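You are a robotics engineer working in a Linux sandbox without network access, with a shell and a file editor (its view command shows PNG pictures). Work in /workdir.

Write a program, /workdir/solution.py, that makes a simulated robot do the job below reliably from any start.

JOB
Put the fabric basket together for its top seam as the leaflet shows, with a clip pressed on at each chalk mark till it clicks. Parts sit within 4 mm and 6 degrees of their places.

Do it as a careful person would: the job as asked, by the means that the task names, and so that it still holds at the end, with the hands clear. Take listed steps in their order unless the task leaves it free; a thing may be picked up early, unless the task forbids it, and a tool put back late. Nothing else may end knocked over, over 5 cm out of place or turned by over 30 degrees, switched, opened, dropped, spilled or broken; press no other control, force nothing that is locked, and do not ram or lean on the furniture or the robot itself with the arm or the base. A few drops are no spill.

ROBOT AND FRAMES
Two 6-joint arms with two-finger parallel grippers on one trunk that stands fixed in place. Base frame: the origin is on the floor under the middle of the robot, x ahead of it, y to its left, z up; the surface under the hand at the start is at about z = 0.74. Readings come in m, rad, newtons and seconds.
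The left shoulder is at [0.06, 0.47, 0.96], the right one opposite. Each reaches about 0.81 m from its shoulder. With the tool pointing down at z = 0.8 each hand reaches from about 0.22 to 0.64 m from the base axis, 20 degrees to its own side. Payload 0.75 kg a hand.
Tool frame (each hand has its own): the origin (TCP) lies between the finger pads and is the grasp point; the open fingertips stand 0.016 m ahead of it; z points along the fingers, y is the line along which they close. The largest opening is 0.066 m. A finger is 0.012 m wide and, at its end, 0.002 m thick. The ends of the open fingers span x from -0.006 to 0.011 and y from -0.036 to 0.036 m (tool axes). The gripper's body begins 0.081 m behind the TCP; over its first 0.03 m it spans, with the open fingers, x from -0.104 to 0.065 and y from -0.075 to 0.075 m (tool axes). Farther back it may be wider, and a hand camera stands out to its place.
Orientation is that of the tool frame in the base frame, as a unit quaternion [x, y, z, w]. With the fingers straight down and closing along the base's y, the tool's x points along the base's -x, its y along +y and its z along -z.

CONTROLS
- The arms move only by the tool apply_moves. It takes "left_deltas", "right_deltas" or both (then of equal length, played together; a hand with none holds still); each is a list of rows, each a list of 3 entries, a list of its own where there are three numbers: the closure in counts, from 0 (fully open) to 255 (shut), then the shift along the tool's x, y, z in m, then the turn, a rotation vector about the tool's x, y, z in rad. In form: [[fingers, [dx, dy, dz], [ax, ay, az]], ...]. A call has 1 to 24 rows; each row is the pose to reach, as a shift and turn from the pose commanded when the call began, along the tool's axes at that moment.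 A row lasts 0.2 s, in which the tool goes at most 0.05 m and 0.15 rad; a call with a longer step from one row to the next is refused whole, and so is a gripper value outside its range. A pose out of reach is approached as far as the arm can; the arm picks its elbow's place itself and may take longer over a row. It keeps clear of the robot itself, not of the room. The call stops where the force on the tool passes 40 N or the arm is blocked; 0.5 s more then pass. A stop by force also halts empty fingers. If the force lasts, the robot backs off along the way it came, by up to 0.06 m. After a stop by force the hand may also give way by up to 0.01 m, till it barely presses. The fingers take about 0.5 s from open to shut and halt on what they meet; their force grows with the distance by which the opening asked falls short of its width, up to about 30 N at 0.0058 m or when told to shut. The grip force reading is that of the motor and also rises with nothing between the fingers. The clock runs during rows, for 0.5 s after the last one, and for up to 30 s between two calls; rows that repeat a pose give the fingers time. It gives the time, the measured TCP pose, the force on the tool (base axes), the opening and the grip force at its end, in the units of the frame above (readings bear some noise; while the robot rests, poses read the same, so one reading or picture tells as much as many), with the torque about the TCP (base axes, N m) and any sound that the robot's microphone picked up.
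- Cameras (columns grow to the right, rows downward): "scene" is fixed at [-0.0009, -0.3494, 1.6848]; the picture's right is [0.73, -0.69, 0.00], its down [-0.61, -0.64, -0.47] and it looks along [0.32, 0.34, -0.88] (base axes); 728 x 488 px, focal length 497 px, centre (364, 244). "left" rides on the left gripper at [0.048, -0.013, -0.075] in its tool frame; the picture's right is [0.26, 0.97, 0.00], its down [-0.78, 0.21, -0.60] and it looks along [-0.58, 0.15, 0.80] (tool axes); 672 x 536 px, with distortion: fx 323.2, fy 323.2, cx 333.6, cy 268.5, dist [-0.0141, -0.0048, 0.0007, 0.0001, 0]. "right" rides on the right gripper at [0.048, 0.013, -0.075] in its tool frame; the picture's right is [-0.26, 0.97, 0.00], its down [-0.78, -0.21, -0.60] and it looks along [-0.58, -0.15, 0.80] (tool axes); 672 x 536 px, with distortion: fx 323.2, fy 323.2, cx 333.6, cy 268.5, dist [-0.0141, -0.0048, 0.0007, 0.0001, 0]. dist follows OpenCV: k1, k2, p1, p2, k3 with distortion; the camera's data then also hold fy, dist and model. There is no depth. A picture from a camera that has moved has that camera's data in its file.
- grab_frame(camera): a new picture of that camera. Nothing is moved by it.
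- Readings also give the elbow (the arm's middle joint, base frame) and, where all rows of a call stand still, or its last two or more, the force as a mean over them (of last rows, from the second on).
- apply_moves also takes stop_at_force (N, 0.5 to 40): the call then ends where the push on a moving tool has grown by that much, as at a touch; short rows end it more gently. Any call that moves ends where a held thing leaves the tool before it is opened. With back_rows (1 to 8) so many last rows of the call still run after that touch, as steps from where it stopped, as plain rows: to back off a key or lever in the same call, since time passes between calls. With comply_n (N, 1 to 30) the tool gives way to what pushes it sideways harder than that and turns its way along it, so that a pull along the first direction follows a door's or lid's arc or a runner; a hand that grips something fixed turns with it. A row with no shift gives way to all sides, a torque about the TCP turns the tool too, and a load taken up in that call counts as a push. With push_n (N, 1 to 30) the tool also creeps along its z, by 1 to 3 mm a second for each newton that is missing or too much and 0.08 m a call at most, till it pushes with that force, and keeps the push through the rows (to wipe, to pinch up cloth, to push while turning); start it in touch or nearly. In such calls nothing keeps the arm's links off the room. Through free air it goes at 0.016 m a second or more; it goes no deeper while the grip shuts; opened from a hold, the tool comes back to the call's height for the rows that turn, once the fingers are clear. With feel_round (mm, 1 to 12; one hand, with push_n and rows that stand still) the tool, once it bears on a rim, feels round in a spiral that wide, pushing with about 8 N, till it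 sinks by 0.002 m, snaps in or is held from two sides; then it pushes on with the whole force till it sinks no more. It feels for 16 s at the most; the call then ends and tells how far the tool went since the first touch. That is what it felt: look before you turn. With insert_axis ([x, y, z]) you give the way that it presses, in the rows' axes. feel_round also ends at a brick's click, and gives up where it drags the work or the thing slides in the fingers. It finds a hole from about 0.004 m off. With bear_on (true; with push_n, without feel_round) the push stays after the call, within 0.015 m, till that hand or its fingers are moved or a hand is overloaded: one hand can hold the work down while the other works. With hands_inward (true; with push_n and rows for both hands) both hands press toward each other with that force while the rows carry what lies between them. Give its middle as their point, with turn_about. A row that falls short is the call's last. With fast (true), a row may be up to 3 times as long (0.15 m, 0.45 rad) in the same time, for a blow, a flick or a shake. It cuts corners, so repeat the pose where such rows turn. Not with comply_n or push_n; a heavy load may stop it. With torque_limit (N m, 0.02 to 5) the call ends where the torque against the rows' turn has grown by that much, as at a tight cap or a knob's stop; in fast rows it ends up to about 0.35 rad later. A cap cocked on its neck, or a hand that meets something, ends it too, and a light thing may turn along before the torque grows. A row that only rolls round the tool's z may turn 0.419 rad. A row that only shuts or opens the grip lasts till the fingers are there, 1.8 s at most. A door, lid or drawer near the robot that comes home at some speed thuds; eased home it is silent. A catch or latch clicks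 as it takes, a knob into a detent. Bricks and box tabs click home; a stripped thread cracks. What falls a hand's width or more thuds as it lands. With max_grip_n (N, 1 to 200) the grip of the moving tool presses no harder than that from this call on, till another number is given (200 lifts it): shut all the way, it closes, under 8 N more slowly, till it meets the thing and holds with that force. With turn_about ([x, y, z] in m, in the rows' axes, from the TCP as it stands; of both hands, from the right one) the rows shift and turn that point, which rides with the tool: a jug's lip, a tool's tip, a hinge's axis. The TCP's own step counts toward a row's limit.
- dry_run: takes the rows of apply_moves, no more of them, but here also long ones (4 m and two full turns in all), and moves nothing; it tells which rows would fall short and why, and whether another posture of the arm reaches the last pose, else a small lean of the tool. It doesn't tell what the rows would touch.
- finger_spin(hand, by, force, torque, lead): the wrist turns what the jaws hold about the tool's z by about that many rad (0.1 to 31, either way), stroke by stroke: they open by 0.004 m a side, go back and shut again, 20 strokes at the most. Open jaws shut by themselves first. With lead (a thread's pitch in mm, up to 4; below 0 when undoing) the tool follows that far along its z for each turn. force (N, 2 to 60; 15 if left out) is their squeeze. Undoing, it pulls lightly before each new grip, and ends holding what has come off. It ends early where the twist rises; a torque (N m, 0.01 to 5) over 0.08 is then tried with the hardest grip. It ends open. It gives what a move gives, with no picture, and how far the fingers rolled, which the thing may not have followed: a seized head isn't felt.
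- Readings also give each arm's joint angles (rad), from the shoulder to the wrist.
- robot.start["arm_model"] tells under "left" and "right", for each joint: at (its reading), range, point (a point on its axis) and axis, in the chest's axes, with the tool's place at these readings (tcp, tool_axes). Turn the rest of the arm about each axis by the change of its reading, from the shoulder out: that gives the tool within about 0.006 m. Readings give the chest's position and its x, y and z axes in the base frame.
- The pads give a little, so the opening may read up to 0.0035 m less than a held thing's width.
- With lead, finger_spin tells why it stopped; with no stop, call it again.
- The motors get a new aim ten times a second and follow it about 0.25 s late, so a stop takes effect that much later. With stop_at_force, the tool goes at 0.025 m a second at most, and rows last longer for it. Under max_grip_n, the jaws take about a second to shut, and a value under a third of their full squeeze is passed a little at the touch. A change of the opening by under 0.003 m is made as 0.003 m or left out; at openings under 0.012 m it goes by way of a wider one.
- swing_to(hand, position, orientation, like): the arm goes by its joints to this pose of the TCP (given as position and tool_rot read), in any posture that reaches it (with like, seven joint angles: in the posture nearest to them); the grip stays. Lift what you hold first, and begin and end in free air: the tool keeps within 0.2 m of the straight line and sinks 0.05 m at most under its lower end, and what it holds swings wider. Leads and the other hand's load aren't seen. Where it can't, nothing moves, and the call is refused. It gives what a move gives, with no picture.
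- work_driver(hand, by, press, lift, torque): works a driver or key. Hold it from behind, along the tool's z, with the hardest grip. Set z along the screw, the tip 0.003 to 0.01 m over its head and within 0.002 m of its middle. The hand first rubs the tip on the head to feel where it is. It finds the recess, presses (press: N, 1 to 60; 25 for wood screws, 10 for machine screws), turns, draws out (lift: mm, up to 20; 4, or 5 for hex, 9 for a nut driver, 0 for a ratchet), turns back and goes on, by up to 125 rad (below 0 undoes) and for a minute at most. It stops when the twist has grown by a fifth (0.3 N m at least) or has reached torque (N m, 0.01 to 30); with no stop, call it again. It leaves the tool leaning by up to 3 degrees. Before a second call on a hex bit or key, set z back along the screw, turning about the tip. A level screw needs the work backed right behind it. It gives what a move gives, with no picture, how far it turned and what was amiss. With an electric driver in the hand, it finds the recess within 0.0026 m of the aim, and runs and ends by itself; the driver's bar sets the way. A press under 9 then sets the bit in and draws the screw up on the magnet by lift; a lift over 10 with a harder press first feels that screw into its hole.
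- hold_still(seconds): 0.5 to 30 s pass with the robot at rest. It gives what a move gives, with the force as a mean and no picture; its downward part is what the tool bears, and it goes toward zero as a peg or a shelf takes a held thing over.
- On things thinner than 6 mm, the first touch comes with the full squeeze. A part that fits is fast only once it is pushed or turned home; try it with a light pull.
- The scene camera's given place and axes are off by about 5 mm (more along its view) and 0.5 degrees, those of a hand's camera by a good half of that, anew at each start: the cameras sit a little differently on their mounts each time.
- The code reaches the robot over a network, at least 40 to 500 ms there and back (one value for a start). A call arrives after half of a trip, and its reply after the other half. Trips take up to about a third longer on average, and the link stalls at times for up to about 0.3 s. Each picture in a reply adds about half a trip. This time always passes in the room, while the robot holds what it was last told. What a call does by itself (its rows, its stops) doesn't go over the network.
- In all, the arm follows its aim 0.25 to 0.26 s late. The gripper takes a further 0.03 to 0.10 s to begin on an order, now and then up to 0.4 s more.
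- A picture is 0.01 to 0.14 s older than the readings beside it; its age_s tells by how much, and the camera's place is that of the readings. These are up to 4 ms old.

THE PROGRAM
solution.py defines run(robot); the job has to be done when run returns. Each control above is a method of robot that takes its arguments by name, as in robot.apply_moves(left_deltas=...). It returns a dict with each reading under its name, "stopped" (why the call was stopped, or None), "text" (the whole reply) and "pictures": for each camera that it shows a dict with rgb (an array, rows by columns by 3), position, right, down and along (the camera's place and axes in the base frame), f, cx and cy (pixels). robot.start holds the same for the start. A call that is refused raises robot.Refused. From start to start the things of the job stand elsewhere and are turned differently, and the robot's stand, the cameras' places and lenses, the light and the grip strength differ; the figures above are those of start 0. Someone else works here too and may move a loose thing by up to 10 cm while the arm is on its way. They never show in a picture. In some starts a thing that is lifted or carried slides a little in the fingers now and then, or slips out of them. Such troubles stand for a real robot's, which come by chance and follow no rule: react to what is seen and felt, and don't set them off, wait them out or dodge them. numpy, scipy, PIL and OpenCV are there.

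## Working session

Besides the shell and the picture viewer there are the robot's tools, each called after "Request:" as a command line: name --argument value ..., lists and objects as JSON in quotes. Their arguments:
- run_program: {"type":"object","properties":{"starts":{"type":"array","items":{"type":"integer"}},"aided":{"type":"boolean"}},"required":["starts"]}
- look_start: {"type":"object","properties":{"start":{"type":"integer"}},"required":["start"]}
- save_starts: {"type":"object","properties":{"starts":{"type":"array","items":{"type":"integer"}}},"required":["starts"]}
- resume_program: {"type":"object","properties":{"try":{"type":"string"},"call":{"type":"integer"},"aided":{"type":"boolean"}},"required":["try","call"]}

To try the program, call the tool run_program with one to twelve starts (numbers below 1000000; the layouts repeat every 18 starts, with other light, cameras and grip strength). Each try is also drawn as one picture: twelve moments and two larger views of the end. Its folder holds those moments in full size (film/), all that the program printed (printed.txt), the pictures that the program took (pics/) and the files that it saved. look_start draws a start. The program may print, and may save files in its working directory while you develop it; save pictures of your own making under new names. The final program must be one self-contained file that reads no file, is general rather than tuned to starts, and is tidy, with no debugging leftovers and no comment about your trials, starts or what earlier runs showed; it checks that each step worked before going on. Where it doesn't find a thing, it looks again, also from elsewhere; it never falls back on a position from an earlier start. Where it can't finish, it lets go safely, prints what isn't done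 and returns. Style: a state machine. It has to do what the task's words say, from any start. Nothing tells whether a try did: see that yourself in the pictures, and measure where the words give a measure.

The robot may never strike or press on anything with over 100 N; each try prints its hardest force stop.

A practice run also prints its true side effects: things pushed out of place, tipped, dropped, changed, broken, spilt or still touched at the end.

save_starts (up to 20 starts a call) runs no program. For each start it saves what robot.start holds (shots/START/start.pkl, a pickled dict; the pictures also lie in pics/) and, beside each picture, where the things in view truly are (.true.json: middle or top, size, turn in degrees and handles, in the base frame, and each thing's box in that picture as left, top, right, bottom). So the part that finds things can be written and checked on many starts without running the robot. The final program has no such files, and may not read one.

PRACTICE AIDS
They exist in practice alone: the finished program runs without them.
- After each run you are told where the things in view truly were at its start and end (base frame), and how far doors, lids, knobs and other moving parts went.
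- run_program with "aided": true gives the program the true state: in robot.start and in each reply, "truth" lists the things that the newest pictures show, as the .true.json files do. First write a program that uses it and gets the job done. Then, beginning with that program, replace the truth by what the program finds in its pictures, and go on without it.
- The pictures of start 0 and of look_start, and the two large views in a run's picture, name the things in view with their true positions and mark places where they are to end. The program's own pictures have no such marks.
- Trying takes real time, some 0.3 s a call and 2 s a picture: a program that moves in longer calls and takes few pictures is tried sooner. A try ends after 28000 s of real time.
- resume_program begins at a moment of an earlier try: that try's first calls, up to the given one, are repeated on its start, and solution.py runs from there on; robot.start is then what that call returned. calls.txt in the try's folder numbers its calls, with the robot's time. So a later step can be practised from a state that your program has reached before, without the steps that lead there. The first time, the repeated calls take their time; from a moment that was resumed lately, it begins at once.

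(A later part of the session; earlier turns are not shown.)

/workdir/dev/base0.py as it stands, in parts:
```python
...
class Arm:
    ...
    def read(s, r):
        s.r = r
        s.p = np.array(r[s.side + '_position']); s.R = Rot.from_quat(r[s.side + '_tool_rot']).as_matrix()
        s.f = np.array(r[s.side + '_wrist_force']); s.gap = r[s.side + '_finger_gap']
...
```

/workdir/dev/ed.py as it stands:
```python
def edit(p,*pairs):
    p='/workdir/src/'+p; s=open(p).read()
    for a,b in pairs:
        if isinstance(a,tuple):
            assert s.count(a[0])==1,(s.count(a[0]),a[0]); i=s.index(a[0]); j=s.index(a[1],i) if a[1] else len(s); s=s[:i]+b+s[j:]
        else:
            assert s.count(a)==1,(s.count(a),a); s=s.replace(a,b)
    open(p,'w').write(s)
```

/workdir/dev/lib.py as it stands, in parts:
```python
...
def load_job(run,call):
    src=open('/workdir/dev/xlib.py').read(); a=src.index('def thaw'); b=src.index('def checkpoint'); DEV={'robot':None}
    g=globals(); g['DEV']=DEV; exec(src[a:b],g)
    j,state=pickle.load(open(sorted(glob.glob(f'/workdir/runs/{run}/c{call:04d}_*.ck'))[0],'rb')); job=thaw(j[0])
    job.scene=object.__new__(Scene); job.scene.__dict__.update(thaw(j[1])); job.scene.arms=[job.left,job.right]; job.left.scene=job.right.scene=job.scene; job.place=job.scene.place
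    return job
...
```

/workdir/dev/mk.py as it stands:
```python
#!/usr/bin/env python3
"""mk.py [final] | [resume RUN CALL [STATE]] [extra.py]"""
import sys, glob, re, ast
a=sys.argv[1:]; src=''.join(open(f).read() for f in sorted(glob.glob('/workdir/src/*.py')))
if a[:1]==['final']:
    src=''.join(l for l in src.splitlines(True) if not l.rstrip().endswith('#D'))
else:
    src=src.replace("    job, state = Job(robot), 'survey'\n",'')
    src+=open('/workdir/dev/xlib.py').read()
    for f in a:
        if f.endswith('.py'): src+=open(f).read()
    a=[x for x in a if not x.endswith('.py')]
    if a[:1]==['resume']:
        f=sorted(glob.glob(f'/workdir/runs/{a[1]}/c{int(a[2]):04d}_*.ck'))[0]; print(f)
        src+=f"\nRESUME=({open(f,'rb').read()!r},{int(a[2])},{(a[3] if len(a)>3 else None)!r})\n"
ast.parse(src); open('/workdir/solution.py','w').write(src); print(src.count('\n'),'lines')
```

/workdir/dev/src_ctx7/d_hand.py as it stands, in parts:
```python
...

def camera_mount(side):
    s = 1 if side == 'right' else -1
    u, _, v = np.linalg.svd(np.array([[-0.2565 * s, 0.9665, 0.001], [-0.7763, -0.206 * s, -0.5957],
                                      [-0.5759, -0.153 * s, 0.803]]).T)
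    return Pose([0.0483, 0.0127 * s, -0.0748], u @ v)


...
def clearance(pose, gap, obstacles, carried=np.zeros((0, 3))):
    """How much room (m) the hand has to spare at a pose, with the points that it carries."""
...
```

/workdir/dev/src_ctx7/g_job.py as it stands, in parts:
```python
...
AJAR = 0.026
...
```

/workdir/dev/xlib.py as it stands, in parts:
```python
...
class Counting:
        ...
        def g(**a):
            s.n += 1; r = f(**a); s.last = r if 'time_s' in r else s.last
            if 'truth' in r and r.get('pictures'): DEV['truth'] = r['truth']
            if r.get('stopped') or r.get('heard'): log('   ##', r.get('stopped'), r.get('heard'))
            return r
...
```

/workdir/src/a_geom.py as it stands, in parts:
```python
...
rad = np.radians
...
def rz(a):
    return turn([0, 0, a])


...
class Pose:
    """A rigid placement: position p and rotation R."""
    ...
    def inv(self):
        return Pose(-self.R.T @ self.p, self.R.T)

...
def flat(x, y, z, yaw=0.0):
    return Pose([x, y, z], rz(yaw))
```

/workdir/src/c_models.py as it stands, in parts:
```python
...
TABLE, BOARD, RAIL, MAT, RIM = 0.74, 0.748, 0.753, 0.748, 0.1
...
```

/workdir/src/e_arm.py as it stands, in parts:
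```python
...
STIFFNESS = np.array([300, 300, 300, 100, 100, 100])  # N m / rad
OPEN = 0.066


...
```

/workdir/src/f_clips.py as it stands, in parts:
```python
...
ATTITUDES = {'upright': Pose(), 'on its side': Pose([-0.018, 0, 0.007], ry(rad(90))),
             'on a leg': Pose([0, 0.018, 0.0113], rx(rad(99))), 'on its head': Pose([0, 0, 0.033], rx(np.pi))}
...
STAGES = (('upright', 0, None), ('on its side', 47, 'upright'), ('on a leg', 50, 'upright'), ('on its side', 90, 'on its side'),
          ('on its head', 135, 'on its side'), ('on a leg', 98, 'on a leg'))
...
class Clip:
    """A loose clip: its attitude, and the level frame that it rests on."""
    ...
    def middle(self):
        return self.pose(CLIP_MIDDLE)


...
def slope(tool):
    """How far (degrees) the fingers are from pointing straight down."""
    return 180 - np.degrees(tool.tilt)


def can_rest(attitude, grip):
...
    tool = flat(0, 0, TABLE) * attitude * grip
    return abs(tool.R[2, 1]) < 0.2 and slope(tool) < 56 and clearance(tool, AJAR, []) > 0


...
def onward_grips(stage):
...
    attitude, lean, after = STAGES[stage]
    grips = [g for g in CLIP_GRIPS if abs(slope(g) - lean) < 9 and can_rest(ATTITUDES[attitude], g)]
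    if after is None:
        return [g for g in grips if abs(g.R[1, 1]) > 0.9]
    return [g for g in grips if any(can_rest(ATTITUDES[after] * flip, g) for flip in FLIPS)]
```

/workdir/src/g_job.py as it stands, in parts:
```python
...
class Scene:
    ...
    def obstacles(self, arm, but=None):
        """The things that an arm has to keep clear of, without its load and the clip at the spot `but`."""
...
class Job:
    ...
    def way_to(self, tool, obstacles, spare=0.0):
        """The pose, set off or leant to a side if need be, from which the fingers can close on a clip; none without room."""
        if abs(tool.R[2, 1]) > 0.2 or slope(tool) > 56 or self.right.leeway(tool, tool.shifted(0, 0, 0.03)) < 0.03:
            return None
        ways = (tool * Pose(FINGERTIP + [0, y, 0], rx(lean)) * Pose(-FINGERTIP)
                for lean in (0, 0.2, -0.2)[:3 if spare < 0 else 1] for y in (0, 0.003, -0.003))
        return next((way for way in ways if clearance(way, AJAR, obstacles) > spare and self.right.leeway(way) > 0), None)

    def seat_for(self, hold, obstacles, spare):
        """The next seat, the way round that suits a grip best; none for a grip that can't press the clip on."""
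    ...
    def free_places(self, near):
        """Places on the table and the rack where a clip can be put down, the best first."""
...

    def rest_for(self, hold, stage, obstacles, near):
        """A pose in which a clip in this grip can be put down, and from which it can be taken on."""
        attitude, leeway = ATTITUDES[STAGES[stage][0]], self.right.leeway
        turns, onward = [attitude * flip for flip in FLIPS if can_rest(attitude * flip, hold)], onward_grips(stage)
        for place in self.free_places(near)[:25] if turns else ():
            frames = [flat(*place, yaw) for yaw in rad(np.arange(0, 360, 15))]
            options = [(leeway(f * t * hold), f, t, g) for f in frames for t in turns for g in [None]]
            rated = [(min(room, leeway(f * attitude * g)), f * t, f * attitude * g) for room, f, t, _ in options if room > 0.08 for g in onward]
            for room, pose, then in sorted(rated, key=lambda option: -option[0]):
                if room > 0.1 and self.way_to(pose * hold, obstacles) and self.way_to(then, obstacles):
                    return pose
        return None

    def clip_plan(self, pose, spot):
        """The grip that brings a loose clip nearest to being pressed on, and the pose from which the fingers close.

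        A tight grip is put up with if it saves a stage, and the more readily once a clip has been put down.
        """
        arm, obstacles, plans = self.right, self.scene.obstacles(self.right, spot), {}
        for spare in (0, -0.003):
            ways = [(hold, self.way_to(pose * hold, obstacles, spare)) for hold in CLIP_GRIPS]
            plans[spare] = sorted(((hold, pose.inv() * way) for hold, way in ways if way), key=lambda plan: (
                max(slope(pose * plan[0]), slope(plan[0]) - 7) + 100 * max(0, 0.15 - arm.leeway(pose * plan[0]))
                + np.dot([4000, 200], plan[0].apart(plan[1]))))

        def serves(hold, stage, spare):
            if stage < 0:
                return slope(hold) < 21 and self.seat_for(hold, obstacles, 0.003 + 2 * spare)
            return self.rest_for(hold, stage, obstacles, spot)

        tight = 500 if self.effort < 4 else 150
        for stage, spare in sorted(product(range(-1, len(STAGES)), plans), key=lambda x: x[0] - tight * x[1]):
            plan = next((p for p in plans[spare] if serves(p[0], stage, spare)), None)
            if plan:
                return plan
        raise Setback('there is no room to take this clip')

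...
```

```bash
cd /workdir; cat > /tmp/e5.py <<'E'
exec(open('dev/ed.py').read())
edit('a_geom.py',("""    return Pose([x, y, z], rz(yaw))
""","""    return Pose([x, y, z], rz(yaw))


HALF_TURN = flat(0, 0, 0, np.pi)
FLIPS = (Pose(), HALF_TURN)
"""))
edit('e_arm.py',("OPEN = 0.066\n",""))
edit('d_hand.py',("def camera_mount(","OPEN, AJAR = 0.066, 0.026\n\n\ndef camera_mount("))
edit('g_job.py',(("    def rest_for(","    def clip_plan("),'''    def rest_for(self, hold, stage, obstacles, near):
        """A pose in which a clip in this grip can be put down, and from which it can be taken on."""
        attitude, leeway = ATTITUDES[STAGES[stage][0]], self.right.leeway
        flips = [flip for flip in FLIPS if can_rest(attitude * flip, hold)]
        for place in self.free_places(near)[:25] if flips else ():
            poses = [flat(*place, yaw) * attitude for yaw in rad(np.arange(0, 360, 15))]
            options = [(pose * flip, pose * grip) for pose, flip in product(poses, flips) if self.way_to(pose * flip * hold, obstacles)
                       for grip in onward_grips(stage)]
            for pose, onward in sorted(options, key=lambda option: -leeway(option[0] * hold, option[1])):
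                if leeway(pose * hold, onward) > 0.1 and self.way_to(onward, obstacles):
                    return pose
        return None

'''))
E
python3 /tmp/e5.py; python3 dev/mk.py; python3 dev/names.py; cat > dev/t78.py <<'E'
exec(open('/workdir/dev/lib.py').read())
def log(*a): pass
for s in range(len(STAGES)): print(STAGES[s],[(round(slope(g)),round(g.R[0,1]),round(g.R[1,1])) for g in onward_grips(s)])
rng=np.random.default_rng(int(sys.argv[1]))
runs=sorted(glob.glob('runs/041_*'))
for k in range(int(sys.argv[2])):
    run=runs[k%len(runs)]; f=sorted(glob.glob(f'{run}/c*_press_clip.ck')); calls=[int(x.split('/c')[-1][:4]) for x in sorted(glob.glob(f'{run}/c*_take_clip.ck'))]
    call=[c for c in calls if c>330][rng.integers(1,5)]
    job=load_job(run[5:],call); arm=job.right; sc=job.scene; rack=job.place['rack']; job.effort=1
    att=['on its side','on a leg','on its head'][k%3]
    while True:
        x,y=rng.uniform(-0.19,0.05),rng.uniform(-0.15,0.23)
        if max(abs(x),abs(y))>0.16: z=TABLE
        elif max(abs(x),abs(y))<0.125 and abs(x+0.078)<0.01 or abs(x+0.02)<0.008: z=BOARD
        else: continue
        p=rack([x,y,0])
        if all(np.linalg.norm((p-q)[:2])>0.04 for q in sc.spots): break
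    clip=Clip(att,flat(p[0],p[1],z,rng.uniform(0,6.28))); out=f'{run[9:]} {x*1000:.0f} {y*1000:.0f}:'; t0=time.time()
    for it in range(7):
        spot=clip.middle.copy(); sc.spots.append(spot)
        try: hold,way=job.clip_plan(clip.pose,spot)
        except Setback as e: out+=f' {clip.attitude} NO ROOM'; break
        sc.spots.pop(); out+=f' {clip.attitude} {slope(clip.pose*hold):.0f}/{slope(hold):.0f}'+('t' if clearance(clip.pose*way,AJAR,sc.obstacles(arm))<0 else '')
        if job.seat_for(hold,sc.obstacles(arm),-0.006): out+=' PRESS'; break
        ob=sc.obstacles(arm); near=(clip.pose*way).p
        for st in range(len(STAGES)):
            target=job.rest_for(hold,st,ob,near)
            if target: break
        a=STAGES[st][0]; base=next(b for b in (target*f*ATTITUDES[a].inv() for f in FLIPS) if b.tilt<0.05)
        clip=Clip(a,base*flat(*rng.normal(0,0.003,2),0,rng.normal(0,0.04))); job.effort+=3
    print(out,f'{time.time()-t0:.0f}s',flush=True)
E
export OMP_NUM_THREADS=1 OPENBLAS_NUM_THREADS=1; (python3 dev/t78.py 1 24 > /tmp/a.txt 2>&1 &  python3 dev/t78.py 2 24 >/tmp/b.txt 2>&1; wait); cat /tmp/a.txt; tail -24 /tmp/b.txt
```

```text
2143 lines
attr? shot __dict__ 2103
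unused run
unused __mul__
unused __call__
unused __getattr__
Still running in the background as job /tmp/bash_jobs.1000/1333df055f6f (pid 11968).
```

```bash
cd /workdir; cat /tmp/a.txt | head -60; echo ----; cat /tmp/b.txt | head -40; ps aux | grep t78 | head; cat dev/t78.py
```

```text
('upright', 0, None) [(5, 0, 1), (0, 0, 1), (5, 0, 1), (5, 0, -1), (0, 0, -1), (5, 0, -1)]
('on its side', 47, 'upright') [(55, 0, 1), (50, 0, 1), (40, 0, -1), (45, 0, -1)]
('on a leg', 50, 'upright') [(50, -1, 0)]
('on its side', 90, 'on its side') [(95, 0, 1), (90, 0, 1), (85, 0, 1), (85, 0, -1), (90, 0, -1), (95, 0, -1)]
('on its head', 135, 'on its side') [(140, 0, 1), (135, 0, 1), (130, 0, 1), (140, 0, -1), (135, 0, -1), (130, 0, -1)]
('on a leg', 98, 'on a leg') [(90, -1, 0), (95, -1, 0), (100, -1, 0), (105, -1, 0), (105, 1, 0), (100, 1, 0), (95, 1, 0), (90, 1, 0)]
start55 -88 165: on its side 45/45 upright 5/5 PRESS 4s
start57 -81 -99: on a leg 1/100 on a leg 11/110 on a leg 4/95 on a leg 19/80t on a leg 19/80 on a leg 9/90t on a leg 9/90 243s
start59 17 183: on its head NO ROOM 0s
start66 3 216: on its side 5/95 on its side 40/50 upright 5/5 PRESS 1s
start68 8 186: on a leg 49/50 upright 0/0 PRESS 1s
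start70 -24 -82: on its head 25/155 on its head 40/140 on its side 35/55 upright 0/0 PRESS 12s
start72 -143 229: on its side 5/85 on its side 40/50t upright 5/5 PRESS 8s
start73 -49 169: on a leg 49/50 upright 0/0 PRESS 2s
start75 -52 219: on its head 40/140 on its head 45/135t on its side 5/95 on its side 40/50 upright 5/5 PRESS 12s
start76 -119 172: on its side 5/85 on its side 40/50 upright 0/0 PRESS 1s
start55 -95 208: on a leg 39/60 on a leg 49/50 upright 0/0 PRESS 2s
start57 -72 219: on its head 40/140 on its head 50/130 on its side 10/80 on its side 40/50t upright 5/5 PRESS 10s
start59 -172 216: on its side 45/45 upright 5/5 PRESS 3s
start66 -182 -79: on a leg 16/115t on a leg 49/50 upright 5/5 PRESS 5s
start68 -179 -84: on its head 40/140t on its side 45/45t upright 0/0 PRESS 3s
start70 13 207: on its side 0/90 on its side 40/50 upright 0/0 PRESS 3s
----
('upright', 0, None) [(5, 0, 1), (0, 0, 1), (5, 0, 1), (5, 0, -1), (0, 0, -1), (5, 0, -1)]
('on its side', 47, 'upright') [(55, 0, 1), (50, 0, 1), (40, 0, -1), (45, 0, -1)]
('on a leg', 50, 'upright') [(50, -1, 0)]
('on its side', 90, 'on its side') [(95, 0, 1), (90, 0, 1), (85, 0, 1), (85, 0, -1), (90, 0, -1), (95, 0, -1)]
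('on its head', 135, 'on its side') [(140, 0, 1), (135, 0, 1), (130, 0, 1), (140, 0, -1), (135, 0, -1), (130, 0, -1)]
('on a leg', 98, 'on a leg') [(90, -1, 0), (95, -1, 0), (100, -1, 0), (105, -1, 0), (105, 1, 0), (100, 1, 0), (95, 1, 0), (90, 1, 0)]
start55 -168 78: on its side 5/85t on its side 35/55 upright 0/0 PRESS 3s
start57 -86 104: on a leg 19/80 on a leg 49/50 upright 0/0 PRESS 4s
start59 -114 201: on its head 20/160 on its head 40/140 on its side 0/90 on its side 45/45 upright 0/0 PRESS 11s
start66 -85 189: on its side 20/70 on its side 45/45t upright 5/5 PRESS 5s
start68 -181 117: on a leg 44/55t upright 0/0 PRESS 1s
start70 -68 217: on its head 40/140 on its head 40/140 on its side 25/65 on its side 45/45 upright 5/5 PRESS 8s
start72 28 216: on its side 10/100 on its side 45/45t upright 0/0 PRESS 7s
start73 -30 193: on a leg 24/75 on a leg 49/50 upright 5/5 PRESS 1s
start75 -45 218: on its head 40/140 on its head 45/135t on its side 5/95 on its side 40/50t upright 5/5 PRESS 15s
start76 -78 161: on its side 20/110 on its side 40/50 upright 5/5 PRESS 1s
start55 -53 215: on a leg 49/50 upright 0/0 PRESS 2s
start57 -163 -76: on its head 30/150 on its head 45/135 on its side 0/90 on its side 40/50 upright 5/5 PRESS 15s
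start59 24 213: on its side 30/120 on its side 5/95 on its side 45/45 upright 0/0 PRESS 17s
start66 -169 -93: on a leg 29/70t on a leg 49/50 upright 5/5 PRESS 10s
start68 -137 207: on its head 20/160 on its head 40/140 on its side 45/45t upright 5/5 PRESS 3s
start70 -13 -82: on its side 40/50t on its side 40/50 upright 0/0 PRESS 5s
start72 -3 168: on a leg 4/95 on a leg 44/55 on a leg 49/50 upright 0/0 PRESS 95s
start73 -164 13: on its head 35/145 on its head 40/140t on its side 20/70 on its side 45/45 upright 5/5 PRESS 7s
start75 -74 100: on its side 30/60 on its side 40/50 upright 5/5 PRESS 3s
start76 30 160: on a leg NO ROOM 0s
start55 -77 173: on its head 35/145 on its head 50/130 on its side 5/85 on its side 35/55 upright 5/5 PRESS 7s
start57 -177 57: on its side 0/90t on its side 40/50 upright 5/5 PRESS 3s
start59 -18 23: on a leg 1/100 on a leg 24/75t on a leg 49/50 upright 0/0 PRESS 42s
start66 21 200: on its head 35/145 on its head 55/125 on its side 0/90 on its side 45/45 upright 0/0 PRESS 11s
agent    12002  0.0  0.0   4320  2664 ?        S    20:16   0:00 grep t78
exec(open('/workdir/dev/lib.py').read())
def log(*a): pass
for s in range(len(STAGES)): print(STAGES[s],[(round(slope(g)),round(g.R[0,1]),round(g.R[1,1])) for g in onward_grips(s)])
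rng=np.random.default_rng(int(sys.argv[1]))
runs=sorted(glob.glob('runs/041_*'))
for k in range(int(sys.argv[2])):
    run=runs[k%len(runs)]; f=sorted(glob.glob(f'{run}/c*_press_clip.ck')); calls=[int(x.split('/c')[-1][:4]) for x in sorted(glob.glob(f'{run}/c*_take_clip.ck'))]
    call=[c for c in calls if c>330][rng.integers(1,5)]
    job=load_job(run[5:],call); arm=job.right; sc=job.scene; rack=job.place['rack']; job.effort=1
    att=['on its side','on a leg','on its head'][k%3]
    while True:
        x,y=rng.uniform(-0.19,0.05),rng.uniform(-0.15,0.23)
        if max(abs(x),abs(y))>0.16: z=TABLE
        elif max(abs(x),abs(y))<0.125 and abs(x+0.078)<0.01 or abs(x+0.02)<0.008: z=BOARD
        else: continue
        p=rack([x,y,0])
        if all(np.linalg.norm((p-q)[:2])>0.04 for q in sc.spots): break
    clip=Clip(att,flat(p[0],p[1],z,rng.uniform(0,6.28))); out=f'{run[9:]} {x*1000:.0f} {y*1000:.0f}:'; t0=time.time()
    for it in range(7):
        spot=clip.middle.copy(); sc.spots.append(spot)
        try: hold,way=job.clip_plan(clip.pose,spot)
        except Setback as e: out+=f' {clip.attitude} NO ROOM'; break
        sc.spots.pop(); out+=f' {clip.attitude} {slope(clip.pose*hold):.0f}/{slope(hold):.0f}'+('t' if clearance(clip.pose*way,AJAR,sc.obstacles(arm))<0 else '')
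        if job.seat_for(hold,sc.obstacles(arm),-0.006): out+=' PRESS'; break
        ob=sc.obstacles(arm); near=(clip.pose*way).p
        for st in range(len(STAGES)):
            target=job.rest_for(hold,st,ob,near)
            if target: break
        a=STAGES[st][0]; base=next(b for b in (target*f*ATTITUDES[a].inv() for f in FLIPS) if b.tilt<0.05)
        clip=Clip(a,base*flat(*rng.normal(0,0.003,2),0,rng.normal(0,0.04))); job.effort+=3
    print(out,f'{time.time()-t0:.0f}s',flush=True)
```

```bash
cd /workdir; wc -l src/*.py; cat src/f_clips.py
```

```text
    89 src/a_geom.py
   402 src/b_vision.py
   150 src/c_models.py
   105 src/d_hand.py
   299 src/e_arm.py
   132 src/f_clips.py
   898 src/g_job.py
  2075 total


# ---------------------------------------------------------------- clips

CLIP_MIDDLE = np.array([0, 0, 0.018])
ATTITUDES = {'upright': Pose(), 'on its side': Pose([-0.018, 0, 0.007], ry(rad(90))),
             'on a leg': Pose([0, 0.018, 0.0113], rx(rad(99))), 'on its head': Pose([0, 0, 0.033], rx(np.pi))}

# How a clip is put down on its way to being pressed on, the lean of the next grip and its next attitude; the best first.
STAGES = (('upright', 0, None), ('on its side', 47, 'upright'), ('on a leg', 50, 'upright'), ('on its side', 90, 'on its side'),
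          ('on its head', 135, 'on its side'), ('on a leg', 98, 'on a leg'))


def green_spots(shot):
    """The places of green blobs that have about the size of a clip."""
    _, _, stats, middles = cv2.connectedComponentsWithStats((shot.colour('green') > 0.6).astype(np.uint8))
    spots = shot.on_level(middles[1:], TABLE + 0.021)
    area = stats[1:, 4] * (1000 * np.linalg.norm(spots - shot.camera.p, axis=1) / shot.f[0]) ** 2
    return spots[(area > 70) & (area < 2500)]


class Clip:
    """A loose clip: its attitude, and the level frame that it rests on."""

    def __init__(self, attitude, base, share=1.0):
        self.attitude, self.base, self.share = attitude, base, share

    @property
    def pose(self):
        return self.base * ATTITUDES[self.attitude]

    @property
    def middle(self):
        return self.pose(CLIP_MIDDLE)


def floor_misfit(points, levels, rack):
    """For places and the levels that a clip would rest on there: 0 where the rack allows that, else 1."""
    x, y, _ = rack.inv()(points).T
    out = np.maximum(np.abs(x), np.abs(y)) - 0.1425
    astride = (np.abs(x[:, None] - np.array(CLIP_RAILS) / 1000).min(1) < 0.005) & (np.abs(y) < 0.125)
    return 1.0 - np.select([levels == TABLE, levels == BOARD], [out > -0.003, out < 0.006], astride)


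def match_clip(shots, spot, rack, others, reach=0.016):
    """The clip near a spot, from its silhouettes in some pictures."""
    point = np.r_[spot[:2], TABLE + 0.02]
    kinds = [(name, yaw) for name in ATTITUDES for yaw in rad(np.arange(0, 360 if 'its side' in name or 'leg' in name else 180, 15))]
    levels = np.repeat([TABLE, BOARD, RAIL], len(lattice(reach, 0.001)))
    shifts = np.tile(lattice(reach, 0.001), (3, 1)) + (levels - BOARD)[:, None] * UP
    poses = [Clip(name, flat(*point[:2], BOARD, yaw)).pose for name, yaw in kinds]
    patches = [Patch(shot, point, 1.2, others) for shot in shots]
    scores = sum(patch.scores(CLIP, poses, shifts, 1) for patch in patches)
    scores -= 25 * len(shots) * floor_misfit(point + shifts, levels, rack)
    found = []
    for i in np.argsort(-scores.max(1))[:6]:
        base = flat(*point[:2], BOARD, kinds[i][1]).shifted(shifts[scores[i].argmax()])
        each = [refine_clip(shot, Clip(kinds[i][0], base), others, 0.0025, 9) for shot in shots]
        each[-1].share = np.mean([clip.share for clip in each])
        yaw = np.mean([wrap(clip.base.yaw - base.yaw) for clip in each]) + base.yaw
        found.append(Clip(kinds[i][0], flat(*each[-1].base.p, yaw), each[-1].share))
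    log('      match', [(c.attitude, round(np.degrees(c.base.yaw)), round(c.base.p[2] * 1000 - 740), round(float(c.share), 2)) for c in found])  #D
    return max(found, key=lambda clip: clip.share)


def refine_clip(shot, clip, others, reach, swing):
    """A clip's place and turn from one picture, within reach (m) and swing (degrees) of what is known."""
    patch = Patch(shot, clip.middle, 2, others)
    poses = [Clip(clip.attitude, clip.base * flat(0, 0, 0, a)).pose for a in rad(np.arange(-swing, swing + 1, 3))]
    pose, _ = best_match([patch], CLIP, poses, lattice(reach, 0.0005))
    return Clip(clip.attitude, pose * ATTITUDES[clip.attitude].inv(), patch.overlap(CLIP, pose))


def pinpoint_clip(shot, clip, others):
    """A clip's place from close by, where its size also tells if the arm's own height is amiss."""
    clip = refine_clip(shot, clip, others, 0.008, 0)
    fit = fit_outline(shot, CLIP, clip.pose, (0.005, 0.005, 0.005, 0.02, 0.02, 0.02), (5, 3), pivot=CLIP_MIDDLE)
    shift = fit.pose(CLIP_MIDDLE) - clip.middle
    log('      pinpoint', f'{fit.share:.2f}', shift * 1000)  #D
    trust = ramp(fit.share, 0.5, 0.75) * ramp(abs(shift[2]), 0.001, 0.004) * (abs(shift[2]) < 0.008)
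    return Clip(clip.attitude, clip.base.shifted(trust * shift), clip.share)


def held_clip(shot, tool, held):
    """Where a clip sits between the pads, in whose plane it may have slid or turned since it was gripped."""
    guess = tool * held
    middle, angles = guess(CLIP_MIDDLE), np.r_[-32:-7:4, 0, 8:33:4]
    shifts = lattice(0.009, 0.00075, tool.R[:, 0], tool.R[:, 2])
    patch = Patch(shot, middle, 2)
    pose, _ = best_match([patch], CLIP, [guess.turned(turn(rad(a) * tool.R[:, 1]), middle) for a in angles], shifts,
                         bonus=-6000 * np.linalg.norm(shifts, axis=1) - 1.5 * np.abs(angles)[:, None])
    fit = fit_outline(shot, CLIP, pose, (0.0005, 0.0005, 0.0002, 0.01, 0.003, 0.005), (3,), pivot=CLIP_MIDDLE)
    fit.share = patch.overlap(CLIP, fit.pose)
    return fit


FINGERTIP = np.array([0.003, 0, 0.016])


def clip_grip(closing, lean):
    """A tool pose in a clip's frame. closing 0 or 180: across its legs; lean 0: from over its head (degrees)."""
    R = rz(rad(closing)) @ ry(rad(lean)) @ DOWN
    if closing % 180:
        aim = [0, 0, 0.025] + 0.002 * R[:, 2]
    else:
        aim = [0, 0, 0.0255] if abs(lean) <= 20 else [0, 0, 0.014] + 0.002 * R[:, 2]
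    return Pose(aim - R @ FINGERTIP, R)


CLIP_GRIPS = [clip_grip(closing, lean) for closing in (0, 180, 90, 270)
              for lean in (range(-115, 116, 5) if closing % 180 else range(-180, 180, 5))]


def slope(tool):
    """How far (degrees) the fingers are from pointing straight down."""
    return 180 - np.degrees(tool.tilt)


def can_rest(attitude, grip):
    """Whether a grip can take a clip from the bare table in some attitude, or put it there."""
    tool = flat(0, 0, TABLE) * attitude * grip
    return abs(tool.R[2, 1]) < 0.2 and slope(tool) < 56 and clearance(tool, AJAR, []) > 0


@lru_cache
def onward_grips(stage):
    """The grips that take a clip from one of its stages on to an earlier one."""
    attitude, lean, after = STAGES[stage]
    grips = [g for g in CLIP_GRIPS if abs(slope(g) - lean) < 9 and can_rest(ATTITUDES[attitude], g)]
    if after is None:
        return [g for g in grips if abs(g.R[1, 1]) > 0.9]
    return [g for g in grips if any(can_rest(ATTITUDES[after] * flip, g) for flip in FLIPS)]
```

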